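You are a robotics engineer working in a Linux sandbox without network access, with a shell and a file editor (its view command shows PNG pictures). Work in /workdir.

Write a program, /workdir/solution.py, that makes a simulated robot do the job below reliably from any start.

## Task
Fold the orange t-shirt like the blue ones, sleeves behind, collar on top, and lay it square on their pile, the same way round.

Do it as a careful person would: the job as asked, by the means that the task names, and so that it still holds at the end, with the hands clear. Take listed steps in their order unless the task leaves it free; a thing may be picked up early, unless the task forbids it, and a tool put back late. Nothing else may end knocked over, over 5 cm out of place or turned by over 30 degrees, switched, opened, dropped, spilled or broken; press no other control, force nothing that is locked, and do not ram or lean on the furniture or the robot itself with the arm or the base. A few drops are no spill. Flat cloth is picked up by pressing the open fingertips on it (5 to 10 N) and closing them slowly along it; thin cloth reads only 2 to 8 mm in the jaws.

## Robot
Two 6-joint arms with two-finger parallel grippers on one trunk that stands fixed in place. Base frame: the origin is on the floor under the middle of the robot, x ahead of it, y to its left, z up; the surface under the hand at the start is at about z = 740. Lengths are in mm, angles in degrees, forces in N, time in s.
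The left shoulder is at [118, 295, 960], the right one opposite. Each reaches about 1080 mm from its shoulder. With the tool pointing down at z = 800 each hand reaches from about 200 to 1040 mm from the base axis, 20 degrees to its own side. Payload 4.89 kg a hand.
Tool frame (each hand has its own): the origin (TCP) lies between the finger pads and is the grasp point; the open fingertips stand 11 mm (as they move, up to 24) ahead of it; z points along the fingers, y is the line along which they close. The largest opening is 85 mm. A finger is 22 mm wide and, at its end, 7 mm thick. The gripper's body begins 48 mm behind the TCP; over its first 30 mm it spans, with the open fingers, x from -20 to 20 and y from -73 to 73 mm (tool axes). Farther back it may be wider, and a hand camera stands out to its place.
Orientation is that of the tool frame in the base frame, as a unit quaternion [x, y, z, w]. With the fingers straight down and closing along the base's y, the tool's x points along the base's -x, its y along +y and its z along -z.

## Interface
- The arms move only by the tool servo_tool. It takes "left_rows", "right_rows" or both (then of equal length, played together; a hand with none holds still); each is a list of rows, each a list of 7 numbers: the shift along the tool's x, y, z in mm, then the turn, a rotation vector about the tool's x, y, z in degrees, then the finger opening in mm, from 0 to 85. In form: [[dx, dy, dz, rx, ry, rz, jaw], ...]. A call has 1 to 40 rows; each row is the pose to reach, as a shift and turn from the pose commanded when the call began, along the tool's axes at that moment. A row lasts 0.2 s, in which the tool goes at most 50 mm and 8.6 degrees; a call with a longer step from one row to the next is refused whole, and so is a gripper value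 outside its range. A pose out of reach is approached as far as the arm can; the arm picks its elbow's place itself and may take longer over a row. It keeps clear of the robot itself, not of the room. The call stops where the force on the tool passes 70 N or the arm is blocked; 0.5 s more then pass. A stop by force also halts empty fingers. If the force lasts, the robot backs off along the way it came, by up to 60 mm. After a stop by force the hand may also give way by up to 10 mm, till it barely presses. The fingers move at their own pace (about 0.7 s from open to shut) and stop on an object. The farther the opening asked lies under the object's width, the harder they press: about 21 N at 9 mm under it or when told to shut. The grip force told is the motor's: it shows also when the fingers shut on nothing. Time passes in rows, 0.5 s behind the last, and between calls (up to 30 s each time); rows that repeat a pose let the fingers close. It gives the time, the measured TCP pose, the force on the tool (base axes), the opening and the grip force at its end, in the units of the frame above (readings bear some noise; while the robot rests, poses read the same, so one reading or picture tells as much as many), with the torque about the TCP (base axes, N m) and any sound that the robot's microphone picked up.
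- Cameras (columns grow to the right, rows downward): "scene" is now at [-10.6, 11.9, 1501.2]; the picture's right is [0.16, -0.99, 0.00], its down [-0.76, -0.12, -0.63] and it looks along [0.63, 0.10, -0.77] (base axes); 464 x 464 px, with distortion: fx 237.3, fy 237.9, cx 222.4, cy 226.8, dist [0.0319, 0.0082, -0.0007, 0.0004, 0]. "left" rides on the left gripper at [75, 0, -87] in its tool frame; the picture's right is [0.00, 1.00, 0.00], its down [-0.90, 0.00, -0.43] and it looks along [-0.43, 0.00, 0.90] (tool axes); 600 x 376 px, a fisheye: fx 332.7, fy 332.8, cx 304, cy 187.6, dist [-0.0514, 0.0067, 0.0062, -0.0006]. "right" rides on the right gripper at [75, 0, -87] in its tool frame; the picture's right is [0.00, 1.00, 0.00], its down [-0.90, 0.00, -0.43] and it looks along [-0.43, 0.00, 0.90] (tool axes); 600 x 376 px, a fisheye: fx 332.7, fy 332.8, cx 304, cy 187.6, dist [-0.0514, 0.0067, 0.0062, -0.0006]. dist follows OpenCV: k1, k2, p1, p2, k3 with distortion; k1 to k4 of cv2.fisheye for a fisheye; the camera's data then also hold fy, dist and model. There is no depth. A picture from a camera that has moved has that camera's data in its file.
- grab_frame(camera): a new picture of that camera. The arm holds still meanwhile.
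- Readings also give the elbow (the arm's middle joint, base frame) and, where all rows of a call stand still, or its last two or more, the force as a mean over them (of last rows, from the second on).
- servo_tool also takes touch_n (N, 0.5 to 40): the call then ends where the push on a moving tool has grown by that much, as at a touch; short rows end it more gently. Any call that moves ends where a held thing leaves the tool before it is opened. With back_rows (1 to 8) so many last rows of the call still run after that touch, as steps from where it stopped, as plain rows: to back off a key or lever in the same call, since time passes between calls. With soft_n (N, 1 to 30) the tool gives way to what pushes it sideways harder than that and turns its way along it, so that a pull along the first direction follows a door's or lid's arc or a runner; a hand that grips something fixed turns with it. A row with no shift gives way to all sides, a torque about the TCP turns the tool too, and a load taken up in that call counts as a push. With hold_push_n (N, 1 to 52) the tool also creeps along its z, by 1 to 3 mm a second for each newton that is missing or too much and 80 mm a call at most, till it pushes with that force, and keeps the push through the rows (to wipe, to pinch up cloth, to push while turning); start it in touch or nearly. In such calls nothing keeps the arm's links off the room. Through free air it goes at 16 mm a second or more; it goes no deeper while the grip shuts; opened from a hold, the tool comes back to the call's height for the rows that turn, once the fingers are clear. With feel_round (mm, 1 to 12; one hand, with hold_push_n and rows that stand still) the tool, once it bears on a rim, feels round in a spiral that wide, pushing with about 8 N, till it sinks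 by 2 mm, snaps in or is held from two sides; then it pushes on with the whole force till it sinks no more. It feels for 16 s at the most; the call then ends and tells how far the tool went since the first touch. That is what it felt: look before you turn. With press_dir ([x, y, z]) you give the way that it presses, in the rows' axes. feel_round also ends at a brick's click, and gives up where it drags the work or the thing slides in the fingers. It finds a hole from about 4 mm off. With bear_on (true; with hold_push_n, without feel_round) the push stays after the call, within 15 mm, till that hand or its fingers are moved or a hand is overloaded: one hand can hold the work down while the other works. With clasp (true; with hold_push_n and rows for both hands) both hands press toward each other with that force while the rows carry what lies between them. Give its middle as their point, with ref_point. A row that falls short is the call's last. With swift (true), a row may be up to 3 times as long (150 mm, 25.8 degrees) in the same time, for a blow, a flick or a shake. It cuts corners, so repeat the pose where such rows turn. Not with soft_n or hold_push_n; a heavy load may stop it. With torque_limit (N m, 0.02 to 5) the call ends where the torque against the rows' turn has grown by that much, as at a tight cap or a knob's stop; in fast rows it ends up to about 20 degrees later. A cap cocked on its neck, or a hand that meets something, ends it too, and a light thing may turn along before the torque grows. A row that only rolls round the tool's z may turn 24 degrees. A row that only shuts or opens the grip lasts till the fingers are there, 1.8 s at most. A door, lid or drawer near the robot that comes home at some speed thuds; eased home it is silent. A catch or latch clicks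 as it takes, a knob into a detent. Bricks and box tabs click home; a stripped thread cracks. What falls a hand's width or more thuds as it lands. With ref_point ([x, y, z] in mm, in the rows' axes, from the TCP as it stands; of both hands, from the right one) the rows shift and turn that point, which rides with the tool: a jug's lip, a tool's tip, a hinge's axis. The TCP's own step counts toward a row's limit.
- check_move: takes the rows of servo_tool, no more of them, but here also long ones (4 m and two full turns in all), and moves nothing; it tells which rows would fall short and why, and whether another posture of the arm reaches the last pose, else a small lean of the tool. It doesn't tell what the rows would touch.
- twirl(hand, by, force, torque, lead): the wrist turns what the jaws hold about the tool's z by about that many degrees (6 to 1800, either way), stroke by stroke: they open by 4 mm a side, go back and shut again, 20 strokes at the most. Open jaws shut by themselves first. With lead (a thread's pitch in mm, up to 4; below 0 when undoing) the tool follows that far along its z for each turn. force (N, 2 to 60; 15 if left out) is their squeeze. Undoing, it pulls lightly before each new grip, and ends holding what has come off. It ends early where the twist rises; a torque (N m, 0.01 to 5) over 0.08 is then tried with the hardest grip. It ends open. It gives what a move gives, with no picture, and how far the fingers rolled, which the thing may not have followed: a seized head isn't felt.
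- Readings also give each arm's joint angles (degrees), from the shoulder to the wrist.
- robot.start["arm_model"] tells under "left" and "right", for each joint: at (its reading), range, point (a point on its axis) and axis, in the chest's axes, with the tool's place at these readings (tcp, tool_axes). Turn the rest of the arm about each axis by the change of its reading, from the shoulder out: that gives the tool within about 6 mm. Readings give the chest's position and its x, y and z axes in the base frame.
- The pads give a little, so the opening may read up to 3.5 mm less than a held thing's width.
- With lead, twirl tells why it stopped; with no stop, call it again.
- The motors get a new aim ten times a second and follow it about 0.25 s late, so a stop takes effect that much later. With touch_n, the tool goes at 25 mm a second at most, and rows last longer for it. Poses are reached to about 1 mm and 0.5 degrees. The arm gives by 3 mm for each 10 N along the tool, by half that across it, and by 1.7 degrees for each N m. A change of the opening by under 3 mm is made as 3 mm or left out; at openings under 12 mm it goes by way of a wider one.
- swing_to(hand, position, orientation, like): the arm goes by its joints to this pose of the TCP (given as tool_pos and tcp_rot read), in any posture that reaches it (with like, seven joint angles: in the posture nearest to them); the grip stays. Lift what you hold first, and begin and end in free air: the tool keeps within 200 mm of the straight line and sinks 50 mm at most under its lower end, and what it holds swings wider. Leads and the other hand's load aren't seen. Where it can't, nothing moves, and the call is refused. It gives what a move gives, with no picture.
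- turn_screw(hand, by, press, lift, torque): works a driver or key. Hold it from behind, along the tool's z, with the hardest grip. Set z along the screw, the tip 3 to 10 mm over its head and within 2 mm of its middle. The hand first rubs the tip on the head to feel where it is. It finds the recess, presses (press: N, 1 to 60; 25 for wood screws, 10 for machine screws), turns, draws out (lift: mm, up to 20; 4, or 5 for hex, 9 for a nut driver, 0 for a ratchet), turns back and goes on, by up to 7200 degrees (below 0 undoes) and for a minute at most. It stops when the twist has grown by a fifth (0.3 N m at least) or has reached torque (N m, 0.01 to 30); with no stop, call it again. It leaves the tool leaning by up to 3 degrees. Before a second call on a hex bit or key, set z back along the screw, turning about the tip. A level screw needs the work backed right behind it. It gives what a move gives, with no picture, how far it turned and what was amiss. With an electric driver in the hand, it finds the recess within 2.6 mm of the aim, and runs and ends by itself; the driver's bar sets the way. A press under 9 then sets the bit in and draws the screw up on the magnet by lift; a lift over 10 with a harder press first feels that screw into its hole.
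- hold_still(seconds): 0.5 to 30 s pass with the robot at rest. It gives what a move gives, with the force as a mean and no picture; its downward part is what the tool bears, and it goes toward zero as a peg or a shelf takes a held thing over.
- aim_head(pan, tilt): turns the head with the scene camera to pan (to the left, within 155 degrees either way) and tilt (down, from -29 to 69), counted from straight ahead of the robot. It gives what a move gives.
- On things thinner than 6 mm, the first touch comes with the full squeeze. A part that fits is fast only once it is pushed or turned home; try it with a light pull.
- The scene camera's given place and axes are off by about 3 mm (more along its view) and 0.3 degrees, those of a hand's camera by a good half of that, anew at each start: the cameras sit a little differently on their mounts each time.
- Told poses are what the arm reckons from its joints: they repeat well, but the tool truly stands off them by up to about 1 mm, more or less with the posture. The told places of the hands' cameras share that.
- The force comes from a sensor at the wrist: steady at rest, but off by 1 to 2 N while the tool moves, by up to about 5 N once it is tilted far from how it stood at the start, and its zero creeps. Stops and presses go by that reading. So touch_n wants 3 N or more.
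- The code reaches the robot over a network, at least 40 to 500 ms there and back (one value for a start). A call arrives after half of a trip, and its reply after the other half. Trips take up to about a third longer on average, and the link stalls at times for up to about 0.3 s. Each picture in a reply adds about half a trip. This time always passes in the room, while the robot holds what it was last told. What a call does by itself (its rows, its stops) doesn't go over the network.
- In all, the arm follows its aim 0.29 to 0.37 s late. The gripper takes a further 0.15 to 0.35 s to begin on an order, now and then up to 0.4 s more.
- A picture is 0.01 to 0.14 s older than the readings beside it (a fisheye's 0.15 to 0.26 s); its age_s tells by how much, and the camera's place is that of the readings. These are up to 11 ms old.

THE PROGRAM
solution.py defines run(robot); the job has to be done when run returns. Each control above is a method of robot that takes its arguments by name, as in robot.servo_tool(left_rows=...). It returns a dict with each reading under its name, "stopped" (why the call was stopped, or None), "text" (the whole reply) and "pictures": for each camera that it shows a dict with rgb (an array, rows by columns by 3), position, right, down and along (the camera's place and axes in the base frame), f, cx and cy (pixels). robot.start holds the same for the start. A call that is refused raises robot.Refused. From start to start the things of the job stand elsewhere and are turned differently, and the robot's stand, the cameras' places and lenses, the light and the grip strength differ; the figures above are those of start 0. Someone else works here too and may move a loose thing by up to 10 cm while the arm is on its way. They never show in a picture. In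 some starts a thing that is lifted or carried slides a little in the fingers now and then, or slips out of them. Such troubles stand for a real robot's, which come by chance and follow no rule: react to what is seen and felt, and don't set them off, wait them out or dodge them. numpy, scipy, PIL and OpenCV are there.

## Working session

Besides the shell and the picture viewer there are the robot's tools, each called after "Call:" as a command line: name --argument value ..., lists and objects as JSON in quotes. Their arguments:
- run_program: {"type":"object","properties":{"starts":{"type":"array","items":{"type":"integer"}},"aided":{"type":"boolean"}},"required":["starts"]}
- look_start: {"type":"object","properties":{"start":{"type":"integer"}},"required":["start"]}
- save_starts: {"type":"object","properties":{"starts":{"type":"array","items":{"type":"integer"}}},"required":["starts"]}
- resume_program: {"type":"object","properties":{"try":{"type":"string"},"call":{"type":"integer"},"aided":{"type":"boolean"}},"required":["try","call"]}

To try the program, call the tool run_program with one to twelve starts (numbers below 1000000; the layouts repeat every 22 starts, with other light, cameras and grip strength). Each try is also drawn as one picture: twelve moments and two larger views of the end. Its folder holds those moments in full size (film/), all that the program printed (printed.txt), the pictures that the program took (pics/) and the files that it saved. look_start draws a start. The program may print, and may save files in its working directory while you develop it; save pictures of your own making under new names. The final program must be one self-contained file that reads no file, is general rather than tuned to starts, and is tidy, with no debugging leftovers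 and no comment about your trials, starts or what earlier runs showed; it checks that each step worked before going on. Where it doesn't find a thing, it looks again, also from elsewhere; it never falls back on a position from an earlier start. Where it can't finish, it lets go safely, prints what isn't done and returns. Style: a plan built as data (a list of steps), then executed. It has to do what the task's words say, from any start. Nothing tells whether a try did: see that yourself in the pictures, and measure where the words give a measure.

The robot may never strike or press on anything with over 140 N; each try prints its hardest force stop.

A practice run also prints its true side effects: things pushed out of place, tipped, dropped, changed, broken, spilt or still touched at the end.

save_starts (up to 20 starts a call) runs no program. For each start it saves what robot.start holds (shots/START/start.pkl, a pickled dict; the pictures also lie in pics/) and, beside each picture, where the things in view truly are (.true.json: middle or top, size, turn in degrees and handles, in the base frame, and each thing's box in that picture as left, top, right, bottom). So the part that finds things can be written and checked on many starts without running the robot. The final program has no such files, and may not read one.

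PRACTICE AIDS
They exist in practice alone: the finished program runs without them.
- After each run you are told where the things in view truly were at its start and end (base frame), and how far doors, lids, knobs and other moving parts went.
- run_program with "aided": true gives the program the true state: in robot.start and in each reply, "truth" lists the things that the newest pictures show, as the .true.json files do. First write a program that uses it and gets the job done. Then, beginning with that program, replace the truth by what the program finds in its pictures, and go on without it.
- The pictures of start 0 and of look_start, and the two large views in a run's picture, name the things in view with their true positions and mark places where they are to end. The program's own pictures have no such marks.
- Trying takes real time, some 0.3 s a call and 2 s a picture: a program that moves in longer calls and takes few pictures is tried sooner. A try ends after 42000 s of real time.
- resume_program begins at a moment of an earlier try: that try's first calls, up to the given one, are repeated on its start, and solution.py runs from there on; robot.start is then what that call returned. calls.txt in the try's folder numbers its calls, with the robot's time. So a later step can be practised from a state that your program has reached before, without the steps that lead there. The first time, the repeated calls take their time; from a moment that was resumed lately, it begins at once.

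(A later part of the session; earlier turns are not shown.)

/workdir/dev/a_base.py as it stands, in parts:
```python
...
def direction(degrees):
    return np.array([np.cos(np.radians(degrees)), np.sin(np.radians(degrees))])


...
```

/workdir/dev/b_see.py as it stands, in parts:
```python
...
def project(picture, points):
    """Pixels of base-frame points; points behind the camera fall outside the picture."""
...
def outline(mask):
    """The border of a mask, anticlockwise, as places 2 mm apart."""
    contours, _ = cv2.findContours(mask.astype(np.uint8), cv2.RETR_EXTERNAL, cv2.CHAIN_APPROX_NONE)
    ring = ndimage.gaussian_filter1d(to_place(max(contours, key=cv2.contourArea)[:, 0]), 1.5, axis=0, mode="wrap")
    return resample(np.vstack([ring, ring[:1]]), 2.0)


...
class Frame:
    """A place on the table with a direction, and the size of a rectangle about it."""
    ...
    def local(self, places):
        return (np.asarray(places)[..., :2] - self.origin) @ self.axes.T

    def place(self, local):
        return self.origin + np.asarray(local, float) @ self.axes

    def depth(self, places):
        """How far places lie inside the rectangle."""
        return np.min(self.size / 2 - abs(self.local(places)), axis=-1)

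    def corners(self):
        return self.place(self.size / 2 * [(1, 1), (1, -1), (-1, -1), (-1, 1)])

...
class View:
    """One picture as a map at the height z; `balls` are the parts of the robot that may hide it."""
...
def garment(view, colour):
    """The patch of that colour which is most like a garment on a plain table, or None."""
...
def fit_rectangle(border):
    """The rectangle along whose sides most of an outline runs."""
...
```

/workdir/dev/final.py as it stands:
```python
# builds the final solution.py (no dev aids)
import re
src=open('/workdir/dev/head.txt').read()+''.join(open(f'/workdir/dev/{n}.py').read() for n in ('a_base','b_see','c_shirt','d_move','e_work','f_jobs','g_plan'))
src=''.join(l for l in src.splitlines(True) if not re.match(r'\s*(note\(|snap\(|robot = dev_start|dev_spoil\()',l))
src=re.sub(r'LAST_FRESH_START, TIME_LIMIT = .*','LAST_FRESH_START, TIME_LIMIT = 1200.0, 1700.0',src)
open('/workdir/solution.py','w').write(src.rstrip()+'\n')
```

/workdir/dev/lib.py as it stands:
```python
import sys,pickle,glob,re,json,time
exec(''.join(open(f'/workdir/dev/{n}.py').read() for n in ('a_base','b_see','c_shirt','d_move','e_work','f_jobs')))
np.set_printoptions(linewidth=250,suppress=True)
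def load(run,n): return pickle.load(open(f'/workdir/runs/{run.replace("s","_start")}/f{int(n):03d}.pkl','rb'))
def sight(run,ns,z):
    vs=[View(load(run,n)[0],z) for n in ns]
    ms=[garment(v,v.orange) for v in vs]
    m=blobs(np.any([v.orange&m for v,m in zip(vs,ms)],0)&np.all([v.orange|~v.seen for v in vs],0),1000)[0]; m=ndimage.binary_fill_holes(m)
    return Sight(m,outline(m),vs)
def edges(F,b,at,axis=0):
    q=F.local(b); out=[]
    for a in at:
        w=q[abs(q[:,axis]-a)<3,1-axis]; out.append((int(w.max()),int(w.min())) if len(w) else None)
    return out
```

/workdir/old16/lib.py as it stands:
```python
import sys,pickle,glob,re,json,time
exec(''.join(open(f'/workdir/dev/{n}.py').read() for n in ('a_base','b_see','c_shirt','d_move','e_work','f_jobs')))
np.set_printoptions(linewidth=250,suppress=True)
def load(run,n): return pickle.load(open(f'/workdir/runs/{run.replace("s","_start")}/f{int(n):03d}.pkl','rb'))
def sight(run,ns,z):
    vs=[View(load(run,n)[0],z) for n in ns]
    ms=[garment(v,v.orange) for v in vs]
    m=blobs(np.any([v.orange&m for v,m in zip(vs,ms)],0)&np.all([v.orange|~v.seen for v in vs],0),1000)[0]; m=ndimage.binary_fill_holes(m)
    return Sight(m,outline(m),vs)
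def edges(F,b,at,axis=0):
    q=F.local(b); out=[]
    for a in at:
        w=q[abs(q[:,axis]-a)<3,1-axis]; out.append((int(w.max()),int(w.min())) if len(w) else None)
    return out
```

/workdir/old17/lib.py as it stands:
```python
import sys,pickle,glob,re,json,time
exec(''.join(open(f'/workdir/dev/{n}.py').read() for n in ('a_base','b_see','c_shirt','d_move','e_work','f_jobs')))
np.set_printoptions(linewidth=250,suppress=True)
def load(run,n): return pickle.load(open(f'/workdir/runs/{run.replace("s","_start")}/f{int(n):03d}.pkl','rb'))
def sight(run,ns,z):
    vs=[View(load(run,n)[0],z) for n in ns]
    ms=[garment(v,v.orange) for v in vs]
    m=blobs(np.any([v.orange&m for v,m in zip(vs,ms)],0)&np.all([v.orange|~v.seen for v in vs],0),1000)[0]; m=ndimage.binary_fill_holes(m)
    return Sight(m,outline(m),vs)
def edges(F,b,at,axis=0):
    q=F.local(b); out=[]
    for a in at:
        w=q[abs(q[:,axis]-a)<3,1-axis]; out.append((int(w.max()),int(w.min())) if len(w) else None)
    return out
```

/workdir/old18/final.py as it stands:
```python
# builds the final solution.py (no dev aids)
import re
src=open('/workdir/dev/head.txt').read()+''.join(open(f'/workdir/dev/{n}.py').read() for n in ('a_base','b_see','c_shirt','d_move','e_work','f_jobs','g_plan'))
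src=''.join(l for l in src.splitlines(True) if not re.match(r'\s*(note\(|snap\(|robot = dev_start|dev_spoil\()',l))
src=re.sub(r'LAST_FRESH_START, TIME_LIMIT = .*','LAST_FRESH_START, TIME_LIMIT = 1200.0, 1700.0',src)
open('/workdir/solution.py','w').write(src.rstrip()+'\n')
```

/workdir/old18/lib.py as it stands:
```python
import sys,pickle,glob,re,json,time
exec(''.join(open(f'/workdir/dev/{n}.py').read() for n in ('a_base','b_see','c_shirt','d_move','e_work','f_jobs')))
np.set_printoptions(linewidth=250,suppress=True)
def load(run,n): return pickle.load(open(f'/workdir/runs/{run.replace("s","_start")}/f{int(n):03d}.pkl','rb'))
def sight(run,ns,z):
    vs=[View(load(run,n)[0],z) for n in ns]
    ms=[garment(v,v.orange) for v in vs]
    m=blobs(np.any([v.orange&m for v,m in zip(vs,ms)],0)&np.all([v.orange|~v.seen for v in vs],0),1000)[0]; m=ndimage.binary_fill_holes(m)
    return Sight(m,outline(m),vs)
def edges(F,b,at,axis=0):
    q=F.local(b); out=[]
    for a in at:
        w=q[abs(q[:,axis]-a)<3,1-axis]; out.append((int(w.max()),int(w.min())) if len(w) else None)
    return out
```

View /workdir/pics/a.png

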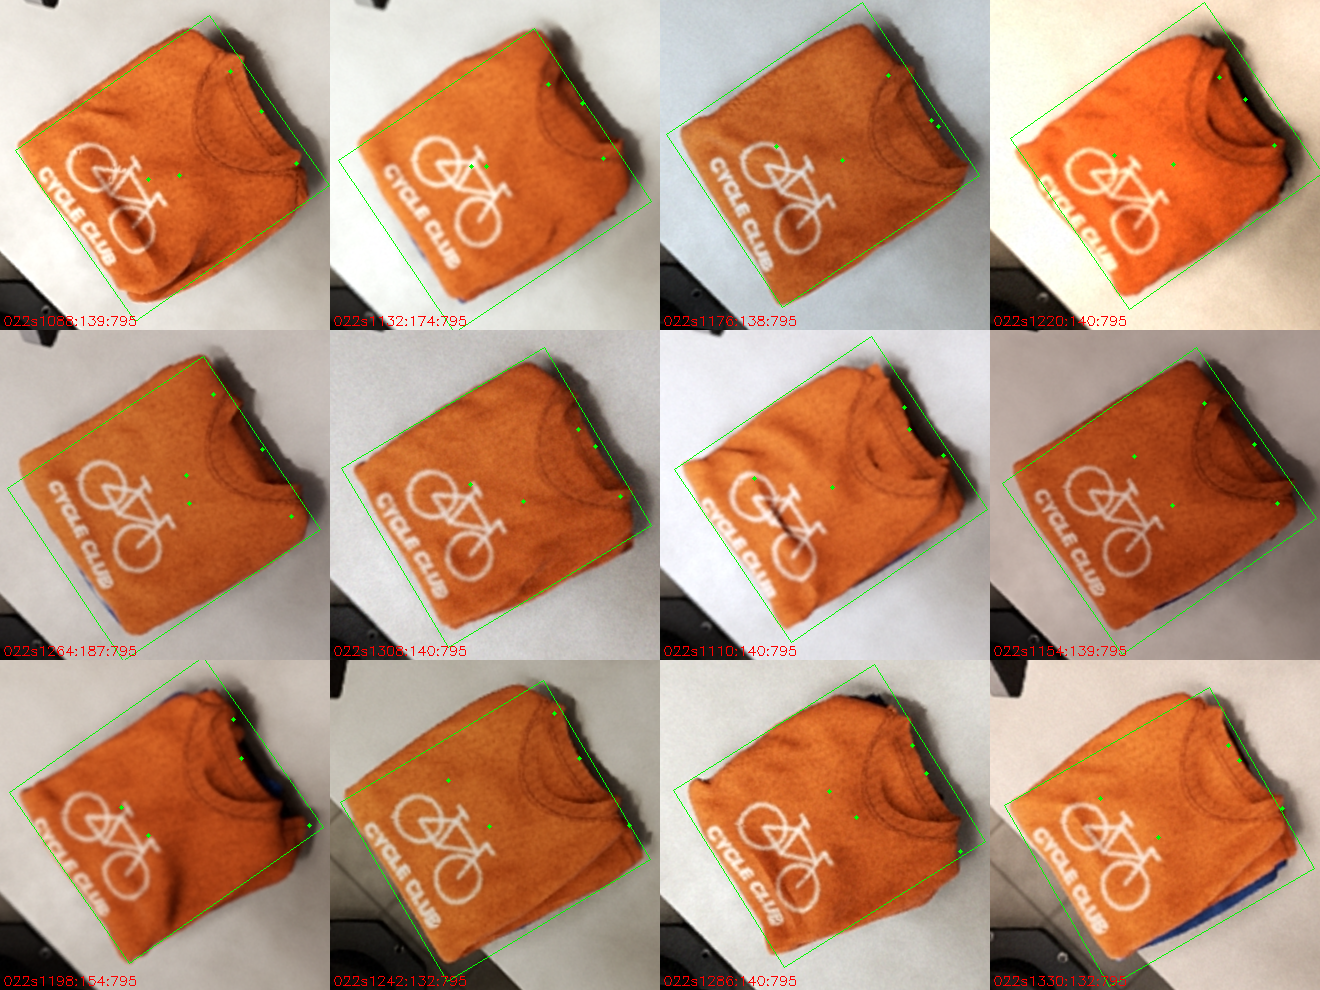

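```bash
cd /workdir && python3 dev/final.py && python3 /tmp/lint.py && python3 -B -c "import solution" && grep -n "note(\|snap(\|dev_\|open(\|truth\|V\.get\|LONE_INSET\|TIME_LIMIT =" solution.py; mkdir -p old23 && cp dev/*.py old23/ && cp solution.py old23/solution_final.py; diff old18/solution_final.py solution.py | grep -c "^[<>]"
```

```text
unused globals ['UPPER_SLEEVE', 'NECK', 'SHOULDER']
unused defs []
unused attrs set()
longest [139, 140, 142, 142, 143, 143, 144, 145, 145, 149, 157, 159]
1025:LONE_INSET = 14.0  # a sleeve that is folded without the hem springs back further
1096:            on_line = goal.origin - (half_width - max(inset(ahead), 0 if jobs else LONE_INSET)) * inward
1357:def check_open(work):
1612:LAST_FRESH_START, TIME_LIMIT = 1200.0, 1700.0
61
```

Call:
run_program --starts '[2002,2003,2004,2005,2006,2007,2008,2009,2010,2011,2012,2013]'

```text
start 2002: the program ran to its end; ended at 280 s after 109 calls; force stops 0; side effects: none; picture: runs/023_start2002/film.png
truly, at the start (base frame, mm): orange t-shirt middle [573.0, 126.0, 770.0], its own corners (two of the hem, then the upper outer ends) [[492.0, 127.0, 742.0], [569.0, 95.0, 745.0], [582.0, 40.0, 741.0], [497.0, 199.0, 741.0]], the middle of its top edge [675.0, 126.0, 749.0], 18% lying open; folded blue t-shirt middle [569.0, -215.0, 771.0], turned -65.0 degrees; folded blue t-shirt middle [576.0, -207.0, 750.0], turned -68.0 degrees
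truly, at the end (base frame, mm): orange t-shirt middle [569.0, -215.0, 794.0], its own corners (two of the hem, then the upper outer ends) [[645.0, -111.0, 790.0], [709.0, -253.0, 783.0], [577.0, -169.0, 793.0], [608.0, -234.0, 792.0]], the middle of its top edge [680.0, -163.0, 782.0], 29% lying open; folded blue t-shirt middle [569.0, -215.0, 771.0], turned -65.0 degrees; folded blue t-shirt middle [576.0, -207.0, 750.0], turned -68.0 degrees

start 2003: the program ran to its end; ended at 256 s after 110 calls; force stops 0; side effects: none; picture: runs/023_start2003/film.png
truly, at the start (base frame, mm): orange t-shirt middle [494.0, -121.0, 770.0], its own corners (two of the hem, then the upper outer ends) [[416.0, -103.0, 742.0], [484.0, -150.0, 745.0], [485.0, -207.0, 741.0], [436.0, -34.0, 741.0]], the middle of its top edge [594.0, -143.0, 749.0], 18% lying open; folded blue t-shirt middle [487.0, -505.0, 771.0], turned -94.0 degrees; folded blue t-shirt middle [496.0, -506.0, 750.0], turned -97.0 degrees
truly, at the end (base frame, mm): orange t-shirt middle [482.0, -499.0, 797.0], its own corners (two of the hem, then the upper outer ends) [[581.0, -485.0, 787.0], [557.0, -520.0, 806.0], [486.0, -475.0, 800.0], [488.0, -531.0, 804.0]], the middle of its top edge [605.0, -512.0, 780.0], 26% lying open; folded blue t-shirt middle [485.0, -506.0, 771.0], turned -95.0 degrees; folded blue t-shirt middle [495.0, -508.0, 750.0], turned -98.0 degrees

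start 2004: the program ran to its end; ended at 376 s after 146 calls; force stops 0; side effects: none; picture: runs/023_start2004/film.png
truly, at the start (base frame, mm): orange t-shirt middle [803.0, -32.0, 770.0], its own corners (two of the hem, then the upper outer ends) [[737.0, 14.0, 742.0], [782.0, -55.0, 745.0], [762.0, -108.0, 741.0], [781.0, 71.0, 741.0]], the middle of its top edge [887.0, -89.0, 749.0], 18% lying open; folded blue t-shirt middle [790.0, -470.0, 771.0], turned -65.0 degrees; folded blue t-shirt middle [798.0, -462.0, 750.0], turned -67.0 degrees
truly, at the end (base frame, mm): orange t-shirt middle [773.0, -473.0, 797.0], its own corners (two of the hem, then the upper outer ends) [[847.0, -395.0, 800.0], [877.0, -467.0, 790.0], [766.0, -503.0, 796.0], [815.0, -459.0, 789.0]], the middle of its top edge [880.0, -421.0, 784.0], 29% lying open; folded blue t-shirt middle [781.0, -468.0, 771.0], turned -63.0 degrees; folded blue t-shirt middle [789.0, -464.0, 750.0], turned -65.0 degrees
Setback (open the shirt out): the collar does not lie open yet.

start 2005: the program ran to its end; ended at 868 s after 323 calls; force stops 0; side effects: none; picture: runs/023_start2005/film.png
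truly, at the start (base frame, mm): orange t-shirt middle [765.0, -44.0, 770.0], its own corners (two of the hem, then the upper outer ends) [[690.0, -16.0, 742.0], [751.0, -72.0, 745.0], [745.0, -128.0, 741.0], [719.0, 50.0, 741.0]], the middle of its top edge [861.0, -79.0, 749.0], 18% lying open; folded blue t-shirt middle [768.0, -369.0, 771.0], turned -60.0 degrees; folded blue t-shirt middle [774.0, -361.0, 750.0], turned -62.0 degrees
truly, at the end (base frame, mm): orange t-shirt middle [764.0, -372.0, 796.0], its own corners (two of the hem, then the upper outer ends) [[808.0, -252.0, 785.0], [856.0, -354.0, 798.0], [793.0, -357.0, 798.0], [805.0, -379.0, 788.0]], the middle of its top edge [857.0, -297.0, 783.0], 29% lying open; folded blue t-shirt middle [768.0, -369.0, 771.0], turned -60.0 degrees; folded blue t-shirt middle [774.0, -361.0, 750.0], turned -62.0 degrees
Setback (lay the shirt square on the pile, collar on top): the shirt does not lie square on the pile.
Setback (open the shirt out): the collar does not lie open yet.
Setback (open the shirt out): the collar does not lie open yet.
Setback (lay the shirt flat, face down): the shirt lies face up.
Setback (lay the shirt flat, face down): the shirt does not lie flat.
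Setback (lay the shirt flat, face down): the shoulders do not lie open.
Setback (open the shirt out): the collar does not lie open yet.

start 2006: the program ran to its end; ended at 264 s after 109 calls; force stops 0; side effects: none; picture: runs/023_start2006/film.png
truly, at the start (base frame, mm): orange t-shirt middle [731.0, 29.0, 770.0], its own corners (two of the hem, then the upper outer ends) [[653.0, 46.0, 742.0], [721.0, -1.0, 745.0], [723.0, -57.0, 741.0], [672.0, 116.0, 741.0]], the middle of its top edge [831.0, 8.0, 749.0], 18% lying open; folded blue t-shirt middle [687.0, -360.0, 771.0], turned -72.0 degrees; folded blue t-shirt middle [696.0, -347.0, 750.0], turned -75.0 degrees
truly, at the end (base frame, mm): orange t-shirt middle [688.0, -366.0, 796.0], its own corners (two of the hem, then the upper outer ends) [[776.0, -274.0, 785.0], [812.0, -399.0, 786.0], [724.0, -339.0, 795.0], [708.0, -387.0, 798.0]], the middle of its top edge [798.0, -323.0, 782.0], 28% lying open; folded blue t-shirt middle [687.0, -360.0, 771.0], turned -72.0 degrees; folded blue t-shirt middle [696.0, -347.0, 750.0], turned -75.0 degrees

start 2007: the program ran to its end; ended at 283 s after 110 calls; force stops 0; side effects: none; picture: runs/023_start2007/film.png
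truly, at the start (base frame, mm): orange t-shirt middle [439.0, 38.0, 770.0], its own corners (two of the hem, then the upper outer ends) [[359.0, 49.0, 742.0], [431.0, 8.0, 745.0], [437.0, -49.0, 741.0], [373.0, 120.0, 741.0]], the middle of its top edge [540.0, 25.0, 749.0], 18% lying open; folded blue t-shirt middle [366.0, -359.0, 771.0], turned -75.0 degrees; folded blue t-shirt middle [376.0, -346.0, 750.0], turned -77.0 degrees
truly, at the end (base frame, mm): orange t-shirt middle [363.0, -355.0, 798.0], its own corners (two of the hem, then the upper outer ends) [[441.0, -280.0, 787.0], [443.0, -335.0, 785.0], [381.0, -354.0, 801.0], [374.0, -356.0, 797.0]], the middle of its top edge [488.0, -326.0, 776.0], 27% lying open; folded blue t-shirt middle [366.0, -359.0, 771.0], turned -75.0 degrees; folded blue t-shirt middle [376.0, -346.0, 750.0], turned -77.0 degrees

start 2008: the program ran to its end; ended at 258 s after 111 calls; force stops 0; side effects: none; picture: runs/023_start2008/film.png
truly, at the start (base frame, mm): orange t-shirt middle [410.0, -92.0, 770.0], its own corners (two of the hem, then the upper outer ends) [[347.0, -42.0, 742.0], [388.0, -114.0, 745.0], [364.0, -165.0, 741.0], [395.0, 12.0, 741.0]], the middle of its top edge [490.0, -154.0, 749.0], 18% lying open; folded blue t-shirt middle [461.0, -358.0, 771.0], turned -117.0 degrees; folded blue t-shirt middle [471.0, -354.0, 750.0], turned -120.0 degrees
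truly, at the end (base frame, mm): orange t-shirt middle [455.0, -363.0, 797.0], its own corners (two of the hem, then the upper outer ends) [[566.0, -357.0, 789.0], [520.0, -449.0, 794.0], [458.0, -377.0, 799.0], [466.0, -399.0, 800.0]], the middle of its top edge [558.0, -430.0, 780.0], 27% lying open; folded blue t-shirt middle [461.0, -357.0, 771.0], turned -117.0 degrees; folded blue t-shirt middle [471.0, -353.0, 750.0], turned -119.0 degrees

start 2009: the program ran to its end; ended at 283 s after 110 calls; force stops 0; side effects: none; picture: runs/023_start2009/film.png
truly, at the start (base frame, mm): orange t-shirt middle [529.0, 73.0, 770.0], its own corners (two of the hem, then the upper outer ends) [[449.0, 63.0, 742.0], [529.0, 42.0, 745.0], [549.0, -11.0, 741.0], [445.0, 136.0, 741.0]], the middle of its top edge [630.0, 87.0, 749.0], 18% lying open; folded blue t-shirt middle [483.0, -269.0, 771.0], turned -96.0 degrees; folded blue t-shirt middle [492.0, -272.0, 750.0], turned -99.0 degrees
truly, at the end (base frame, mm): orange t-shirt middle [480.0, -270.0, 795.0], its own corners (two of the hem, then the upper outer ends) [[578.0, -214.0, 794.0], [582.0, -334.0, 790.0], [496.0, -338.0, 793.0], [505.0, -275.0, 798.0]], the middle of its top edge [601.0, -302.0, 780.0], 28% lying open; folded blue t-shirt middle [482.0, -269.0, 771.0], turned -96.0 degrees; folded blue t-shirt middle [492.0, -272.0, 750.0], turned -99.0 degrees

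start 2010: the program ran to its end; ended at 261 s after 110 calls; force stops 0; side effects: none; picture: runs/023_start2010/film.png
truly, at the start (base frame, mm): orange t-shirt middle [434.0, -236.0, 770.0], its own corners (two of the hem, then the upper outer ends) [[354.0, -245.0, 742.0], [434.0, -266.0, 745.0], [454.0, -320.0, 741.0], [350.0, -173.0, 741.0]], the middle of its top edge [535.0, -223.0, 749.0], 18% lying open; folded blue t-shirt middle [428.0, -498.0, 771.0], turned -92.0 degrees; folded blue t-shirt middle [437.0, -497.0, 750.0], turned -95.0 degrees
truly, at the end (base frame, mm): orange t-shirt middle [424.0, -497.0, 796.0], its own corners (two of the hem, then the upper outer ends) [[511.0, -482.0, 800.0], [528.0, -525.0, 791.0], [456.0, -459.0, 790.0], [438.0, -527.0, 803.0]], the middle of its top edge [547.0, -501.0, 780.0], 26% lying open; folded blue t-shirt middle [427.0, -499.0, 771.0], turned -92.0 degrees; folded blue t-shirt middle [437.0, -498.0, 750.0], turned -95.0 degrees

start 2011: the program ran to its end; ended at 291 s after 127 calls; force stops 0; side effects: none; picture: runs/023_start2011/film.png
truly, at the start (base frame, mm): orange t-shirt middle [728.0, -26.0, 770.0], its own corners (two of the hem, then the upper outer ends) [[649.0, -13.0, 742.0], [720.0, -55.0, 744.0], [725.0, -112.0, 741.0], [665.0, 58.0, 741.0]], the middle of its top edge [829.0, -41.0, 749.0], 18% lying open; folded blue t-shirt middle [700.0, -283.0, 771.0], turned -88.0 degrees; folded blue t-shirt middle [709.0, -277.0, 750.0], turned -90.0 degrees
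truly, at the end (base frame, mm): orange t-shirt middle [695.0, -284.0, 795.0], its own corners (two of the hem, then the upper outer ends) [[795.0, -254.0, 798.0], [797.0, -321.0, 790.0], [716.0, -250.0, 795.0], [713.0, -315.0, 790.0]], the middle of its top edge [817.0, -267.0, 781.0], 27% lying open; folded blue t-shirt middle [699.0, -283.0, 771.0], turned -88.0 degrees; folded blue t-shirt middle [709.0, -277.0, 750.0], turned -90.0 degrees
Setback (open the shirt out): the collar does not lie open yet.

start 2012: the program ran to its end; ended at 1517 s after 654 calls; force stops 0; side effects: none; picture: runs/023_start2012/film.png
truly, at the start (base frame, mm): orange t-shirt middle [741.0, -317.0, 770.0], its own corners (two of the hem, then the upper outer ends) [[711.0, -243.0, 742.0], [711.0, -326.0, 745.0], [665.0, -359.0, 741.0], [779.0, -219.0, 741.0]], the middle of its top edge [781.0, -411.0, 749.0], 17% lying open; folded blue t-shirt middle [533.0, -528.0, 771.0], turned -151.0 degrees; folded blue t-shirt middle [539.0, -535.0, 750.0], turned -154.0 degrees
truly, at the end (base frame, mm): orange t-shirt middle [526.0, -516.0, 795.0], its own corners (two of the hem, then the upper outer ends) [[615.0, -589.0, 796.0], [516.0, -657.0, 787.0], [549.0, -493.0, 786.0], [642.0, -521.0, 800.0]], the middle of its top edge [588.0, -623.0, 782.0], 29% lying open; folded blue t-shirt middle [531.0, -521.0, 771.0], turned -146.0 degrees; folded blue t-shirt middle [531.0, -532.0, 750.0], turned -148.0 degrees
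Setback (lay the shirt flat, face down): the shirt does not lie flat.
Setback (lay the shirt flat, face down): the shoulders do not lie open.
Setback (open the shirt out): the collar does not lie open yet.
Setback (open the shirt out): the collar does not lie open yet.
Setback (open the shirt out): the collar does not lie open yet.
Setback (open the shirt out): the collar does not lie open yet.
Setback (open the shirt out): the collar does not lie open yet.
Setback (open the shirt out): the collar does not lie open yet.
Setback (open the shirt out): the collar does not lie open yet.
Setback (open the shirt out): the collar does not lie open yet.
Setback (open the shirt out): the collar does not lie open yet.
Setback (open the shirt out): the collar does not lie open yet.
Setback (open the shirt out): the collar does not lie open yet.
Setback (open the shirt out): the collar does not lie open yet.
Setback (fold the other side and its sleeve in): something still sticks out at the side.
Setback (lay the shirt square on the pile, collar on top): the shirt does not lie square on the pile.
Setback (open the shirt out): the collar does not lie open yet.
Setback (open the shirt out): the collar does not lie open yet.
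Setback (open the shirt out): the collar does not lie open yet.
Setback (fold the other side and its sleeve in): something still sticks out at the side.

start 2013: the program ran to its end; ended at 369 s after 154 calls; force stops 0; side effects: none; picture: runs/023_start2013/film.png
truly, at the start (base frame, mm): orange t-shirt middle [466.0, 145.0, 770.0], its own corners (two of the hem, then the upper outer ends) [[387.0, 155.0, 742.0], [459.0, 115.0, 745.0], [465.0, 58.0, 741.0], [400.0, 226.0, 741.0]], the middle of its top edge [568.0, 133.0, 749.0], 17% lying open; folded blue t-shirt middle [471.0, -278.0, 771.0], turned -101.0 degrees; folded blue t-shirt middle [481.0, -281.0, 750.0], turned -104.0 degrees
truly, at the end (base frame, mm): orange t-shirt middle [474.0, -283.0, 794.0], its own corners (two of the hem, then the upper outer ends) [[592.0, -268.0, 786.0], [583.0, -358.0, 780.0], [512.0, -258.0, 796.0], [485.0, -325.0, 792.0]], the middle of its top edge [587.0, -311.0, 785.0], 27% lying open; folded blue t-shirt middle [470.0, -277.0, 771.0], turned -101.0 degrees; folded blue t-shirt middle [480.0, -281.0, 750.0], turned -104.0 degrees
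Setback (lay the shirt flat, face down): the shirt does not lie flat.
Setback (lay the shirt flat, face down): the shoulders do not lie open.
```

```bash
cd /workdir && cmp solution.py old23/solution_final.py && echo same && python3 dev/endv.py 023 "2002:569:-215:-65 2003:485:-506:-95 2004:781:-468:-63 2005:768:-369:-60 2006:687:-360:-72 2007:366:-359:-75 2008:461:-357:-117 2009:482:-269:-96 2010:427:-499:-92 2011:699:-283:-88 2012:531:-521:-146 2013:470:-277:-101"; cat dev/endv.py
```

```text
same
2002 beyond collar/fold/left/right [ 11. -11.   2.   8.] size [-5.  8.] turn 0.2 out 17 fill 0.9
2003 beyond collar/fold/left/right [  3.  -7.  -3. -13.] size [ -6. -19.] turn -0.6 out 6 fill 0.96
2004 beyond collar/fold/left/right [-6. -1.  9. 11.] size [-8. 17.] turn -1.2 out 10 fill 0.93
2005 beyond collar/fold/left/right [ 2. -1.  7.  7.] size [-5. 12.] turn 1.5 out 10 fill 0.94
2006 beyond collar/fold/left/right [  4. -12.  -4.  18.] size [-11.  10.] turn -3.5 out 17 fill 0.91
2007 beyond collar/fold/left/right [ 10.  -6.   1. -10.] size [ -1. -12.] turn 1.2 out 9 fill 0.95
2008 beyond collar/fold/left/right [  3. -12.  -7.   8.] size [-10.  -3.] turn -2.2 out 6 fill 0.94
2009 beyond collar/fold/left/right [ 8. -8.  1.  2.] size [-6.  1.] turn -1.1 out 10 fill 0.94
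2010 beyond collar/fold/left/right [  8. -10.  -4.  -5.] size [ -6. -13.] turn -1.0 out 8 fill 0.97
2011 beyond collar/fold/left/right [ 7. -4. -3.  1.] size [-1. -4.] turn 0.5 out 7 fill 0.96
2012 beyond collar/fold/left/right [ 3. -4. -1. 12.] size [-7.  8.] turn -1.7 out 9 fill 0.96
2013 beyond collar/fold/left/right [ 10. -18.  -8.   5.] size [-9. -5.] turn -1.5 out 16 fill 0.91
# endv.py run "start:x:y:turn ..."  -> last picture from above, in the true pile frame (collar up), with true box (green) and measures
exec(open('/workdir/dev/lib.py').read())
from PIL import Image
def pic(f):
    j=json.load(open(f[:-4]+'.json')); j=j.get('camera',j) if isinstance(j.get('camera'),dict) else j
    j['rgb']=np.array(Image.open(f).convert('RGB')); return j
if __name__=='__main__':
  run=sys.argv[1]; ims=[]; S=int(sys.argv[3]) if len(sys.argv)>3 else 400
  for a in sys.argv[2].split():
    s,x,y,t=a.split(':'); P=Frame((float(x),float(y)),direction(float(t)+90),(244,215))
    p=pic(sorted(glob.glob(f'/workdir/runs/{run}_start{s}/pics/*.png'))[-1])
    g=P.place(np.stack(np.meshgrid(*[np.linspace(170,-170,S)]*2,indexing='ij'),-1))
    im=cv2.remap(p['rgb'],project(p,np.dstack([g,np.full((S,S),792.)])),None,cv2.INTER_CUBIC)
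    px=lambda q:((170-P.local(q))[...,::-1]*S/340).round().astype('i4')
    cv2.polylines(im,[px(P.corners())],True,(0,200,0),1)
    v=View(p,792); m=garment(v,v.orange); b=outline(m); q=P.local(b); B=box_of(b,P.ahead)
    e=np.r_[q[:,0].max()-122,-q[:,0].min()-122,q[:,1].max()-107.5,-q[:,1].min()-107.5].round()
    print(s,'beyond collar/fold/left/right',e,'size',(B.size-P.size).round(),'turn',round(wrap(heading(B.ahead)-heading(P.ahead)),1),'out',round(-fit_rectangle(b).depth(b).min()),'fill',round(m.sum()*4/B.size.prod(),2))
    cv2.putText(im,s,(4,16),0,.6,(0,0,160),1); ims.append(im)
  while len(ims)%4: ims.append(ims[0]*0)
  cv2.imwrite('/workdir/pics/a.png',np.vstack([np.hstack(ims[i:i+4]) for i in range(0,len(ims),4)])[:,:,::-1])
```

View /workdir/pics/a.png

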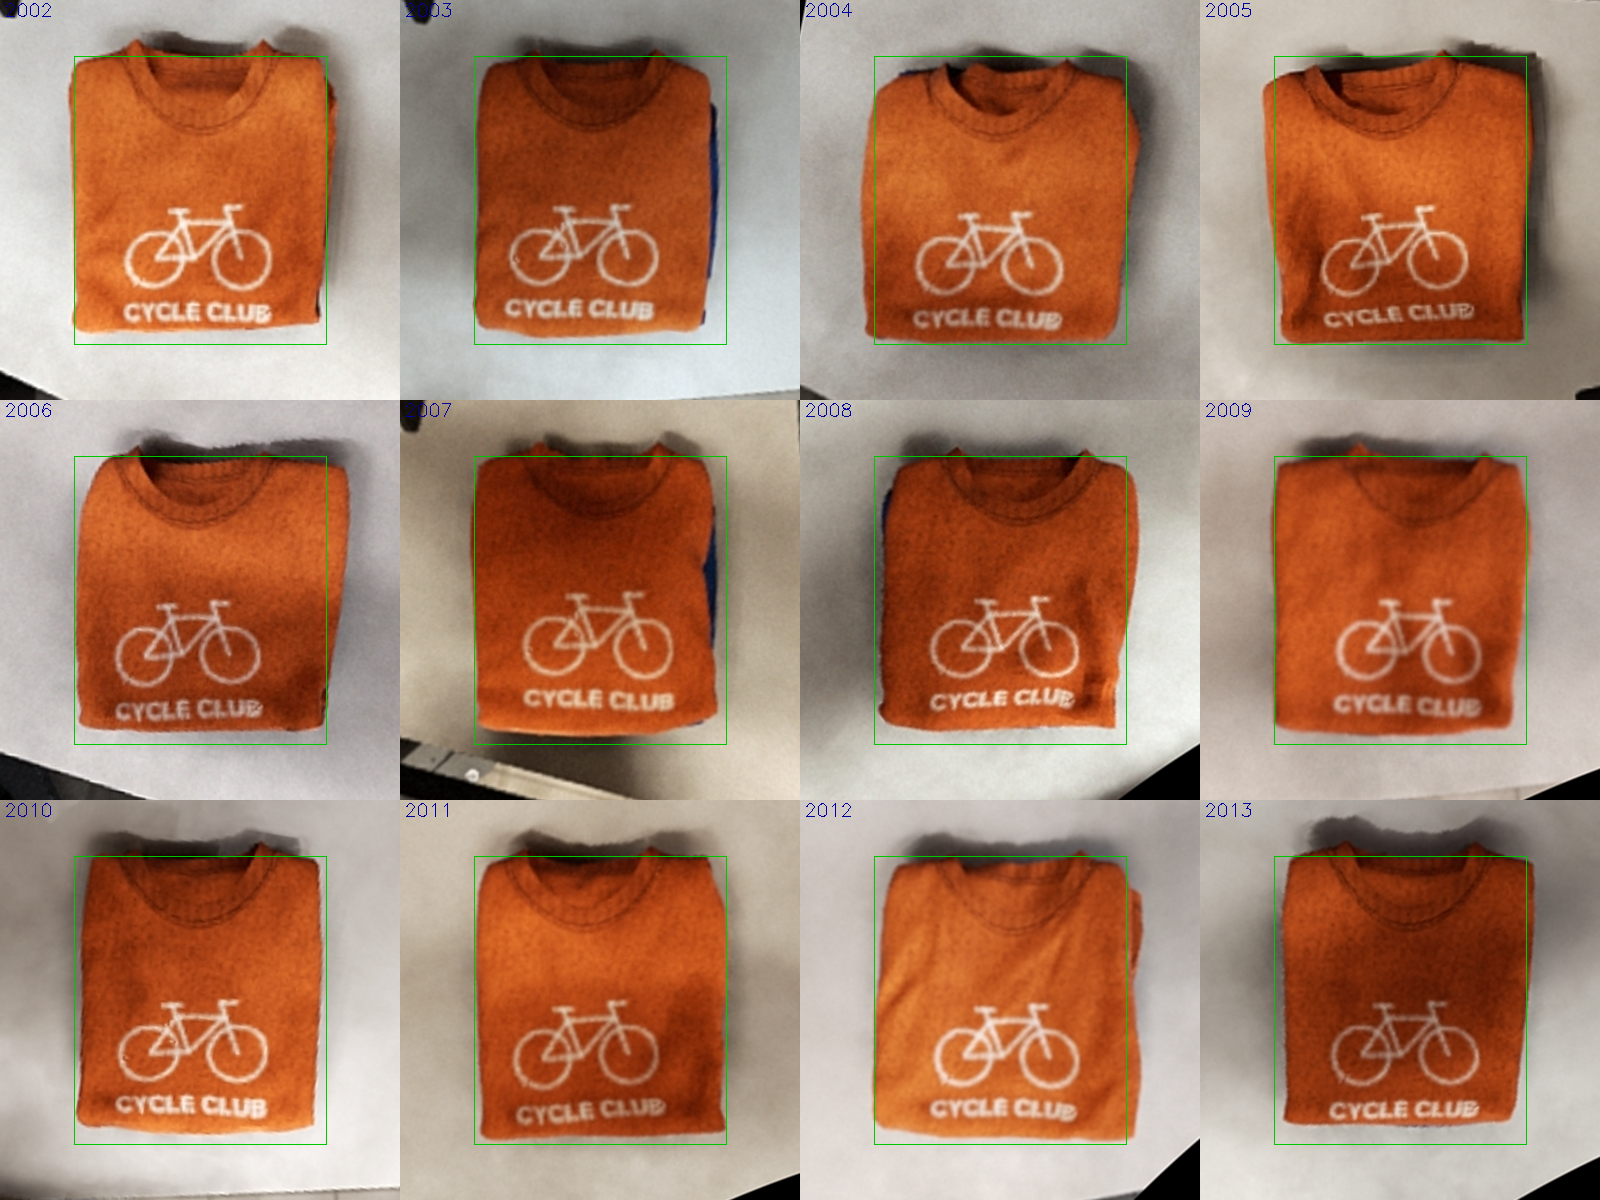

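```bash
cd /workdir && cat > dev/outv.py <<'EOF'
exec(open('/workdir/dev/lib.py').read())
from PIL import Image
def pic(f):
    j=json.load(open(f[:-4]+'.json')); j=j.get('camera',j) if isinstance(j.get('camera'),dict) else j
    j['rgb']=np.array(Image.open(f).convert('RGB')); return j
run=sys.argv[1]; ims=[]; S=600
for a in sys.argv[2].split():
    s,x,y,t=a.split(':'); P=Frame((float(x),float(y)),direction(float(t)+90),(244,215))
    p=pic(sorted(glob.glob(f'/workdir/runs/{run}_start{s}/pics/*.png'))[-1])
    g=P.place(np.stack(np.meshgrid(*[np.linspace(170,-170,S)]*2,indexing='ij'),-1))
    im=cv2.remap(p['rgb'],project(p,np.dstack([g,np.full((S,S),792.)])),None,cv2.INTER_CUBIC)
    px=lambda q:((170-P.local(q))[...,::-1]*S/340).round().astype('i4')
    cv2.polylines(im,[px(P.corners())],True,(0,200,0),1)
    v=View(p,792); m=garment(v,v.orange); b=outline(m); R=fit_rectangle(b); d=-R.depth(b)
    cv2.polylines(im,[px(R.corners())],True,(0,0,255),1)
    cv2.polylines(im,[px(b)],True,(255,255,0),1)
    for q in b[d>13]: cv2.circle(im,tuple(int(c) for c in px(q)),3,(255,0,255),-1)
    print(s,P.local(b[d.argmax()]).round(),d.max().round())
    ims.append(im)
cv2.imwrite('/workdir/pics/b.png',np.hstack(ims)[:,:,::-1])
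EOF
python3 dev/outv.py 023 "2002:569:-215:-65 2006:687:-360:-72 2013:470:-277:-101"
```

```text
2002 [-111.   91.] 17.0
2006 [-108.   85.] 17.0
2013 [-104.   85.] 16.0
```

View /workdir/pics/b.png

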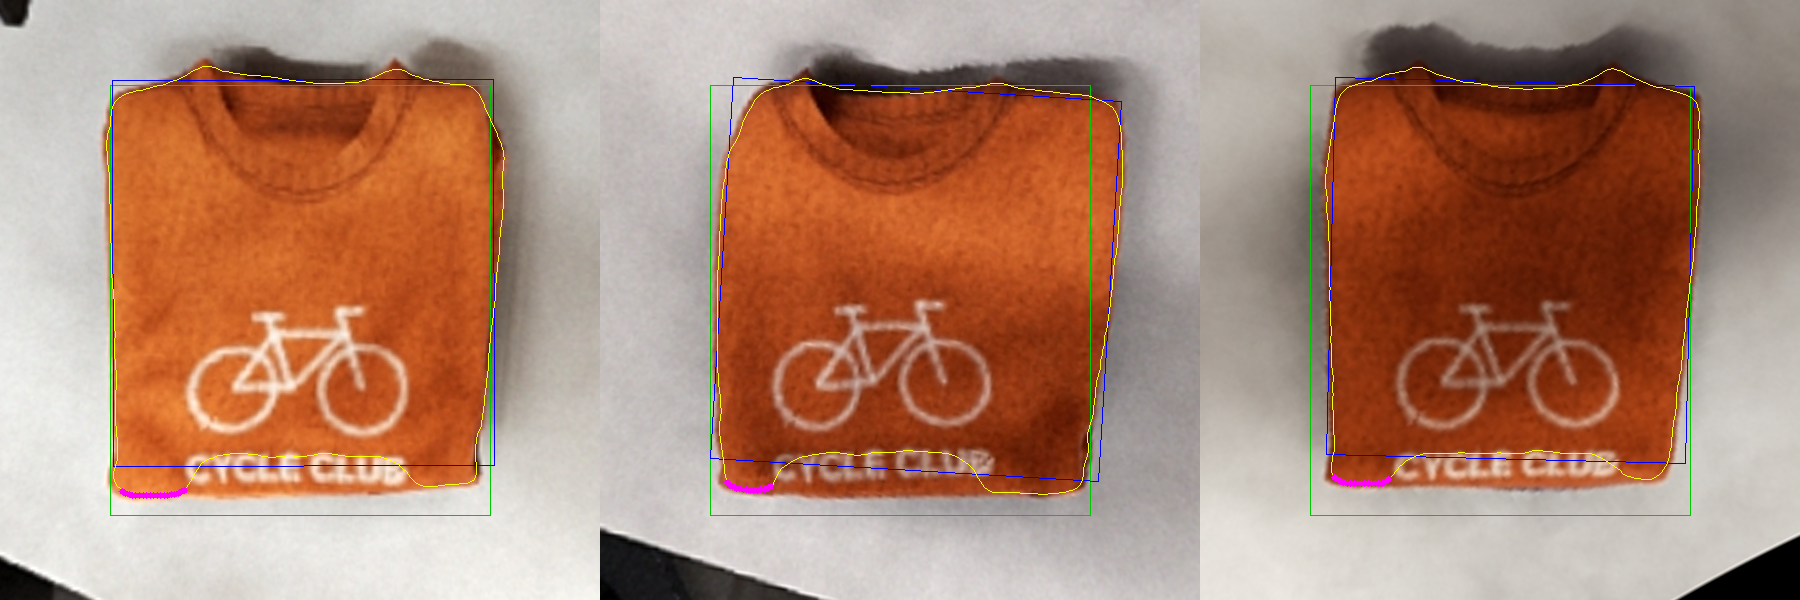

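```bash
cd /workdir && grep -n "square" solution.py | head -20; sed -n "$(grep -n '^def garment' solution.py | cut -d: -f1),+25p" solution.py; cat runs/023_start2005/printed.txt | head -60; ls runs/023_start2005/pics | wc -l; ls runs/023_start2012/pics | wc -l
```

```text
289:    """The connected parts of a mask of at least that many square mm, the largest first."""
440:    return frame(optimize.least_squares(lambda v: frame(v).depth(border), guess, loss="soft_l1", f_scale=2.0).x)
492:    fits = [optimize.least_squares(misfits, (x, y, 0.0), loss="soft_l1", f_scale=3.0) for x, y in product((0.0, 70.0, -70.0), repeat=2)]
564:        v = optimize.least_squares(lambda v: tree.query(cut_off(frame(v).place(shape)))[0], v, loss="cauchy", f_scale=reach).x
606:    squares = (a * a).sum(2)[:, :, None] + (b * b).sum(2)[:, None] - 2 * a @ b.transpose(0, 2, 1)
607:    return (np.sqrt(np.maximum(squares, 0)) - ra[:, None] - rb).min((1, 2)) - 10
1563:        raise Spoilt("the shirt does not lie square on the pile")
1609:    Step("lay the shirt square on the pile, collar on top", lay_on_pile, check_on_pile, 3, AFRESH),
def garment(view, colour):
    """The patch of that colour which is most like a garment on a plain table, or None."""
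    best, found = 0.0, None
    for patch in blobs(cv2.morphologyEx(colour.astype(np.uint8), cv2.MORPH_OPEN, disc(6)), 12000)[:12]:
        ring = grown(patch, 50) & ~grown(patch, 20) & view.seen
        score = np.mean(abs(view.warmth[ring]) < 0.1) * np.median(abs(view.warmth[patch])) if ring.any() else 0.0
        if score > max(best, 0.15):
            best, found = score, solid(patch, 20)
    return found


def find_table(view, garments):
    """The table's rectangle: on each side of the garments, the first long edge that is sharper than a shadow's."""
    usable = (~grown(~view.seen, 12) & ~grown(garments, 30)).astype(np.float32)
    shade = cv2.GaussianBlur(np.log(view.grey + 10), (0, 0), 2.0)
    slope = -np.dstack(np.gradient(shade)) * usable[..., None]
    middle = MAP_PLACES[garments].mean(0)
    near = (np.linalg.norm(MAP_PLACES - middle, axis=2) < 650) & (np.linalg.norm(slope, axis=2) > 0.006)
    places, slopes = MAP_PLACES[near] - middle, np.clip(slope[near], -0.05, 0.05)

    def sharpness(angle):
        return np.sum(np.bincount(((places @ direction(angle) + 700) / 6).astype(int), slopes @ direction(angle)) ** 2)

    frame = Frame(middle, direction(max(np.arange(-60, 60.1, 0.5), key=sharpness)))

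    def edge(way, low, high):
Setback (lay the shirt square on the pile, collar on top): the shirt does not lie square on the pile.
Setback (open the shirt out): the collar does not lie open yet.
Setback (open the shirt out): the collar does not lie open yet.
Setback (lay the shirt flat, face down): the shirt lies face up.
Setback (lay the shirt flat, face down): the shirt does not lie flat.
Setback (lay the shirt flat, face down): the shoulders do not lie open.
Setback (open the shirt out): the collar does not lie open yet.
178
304
```

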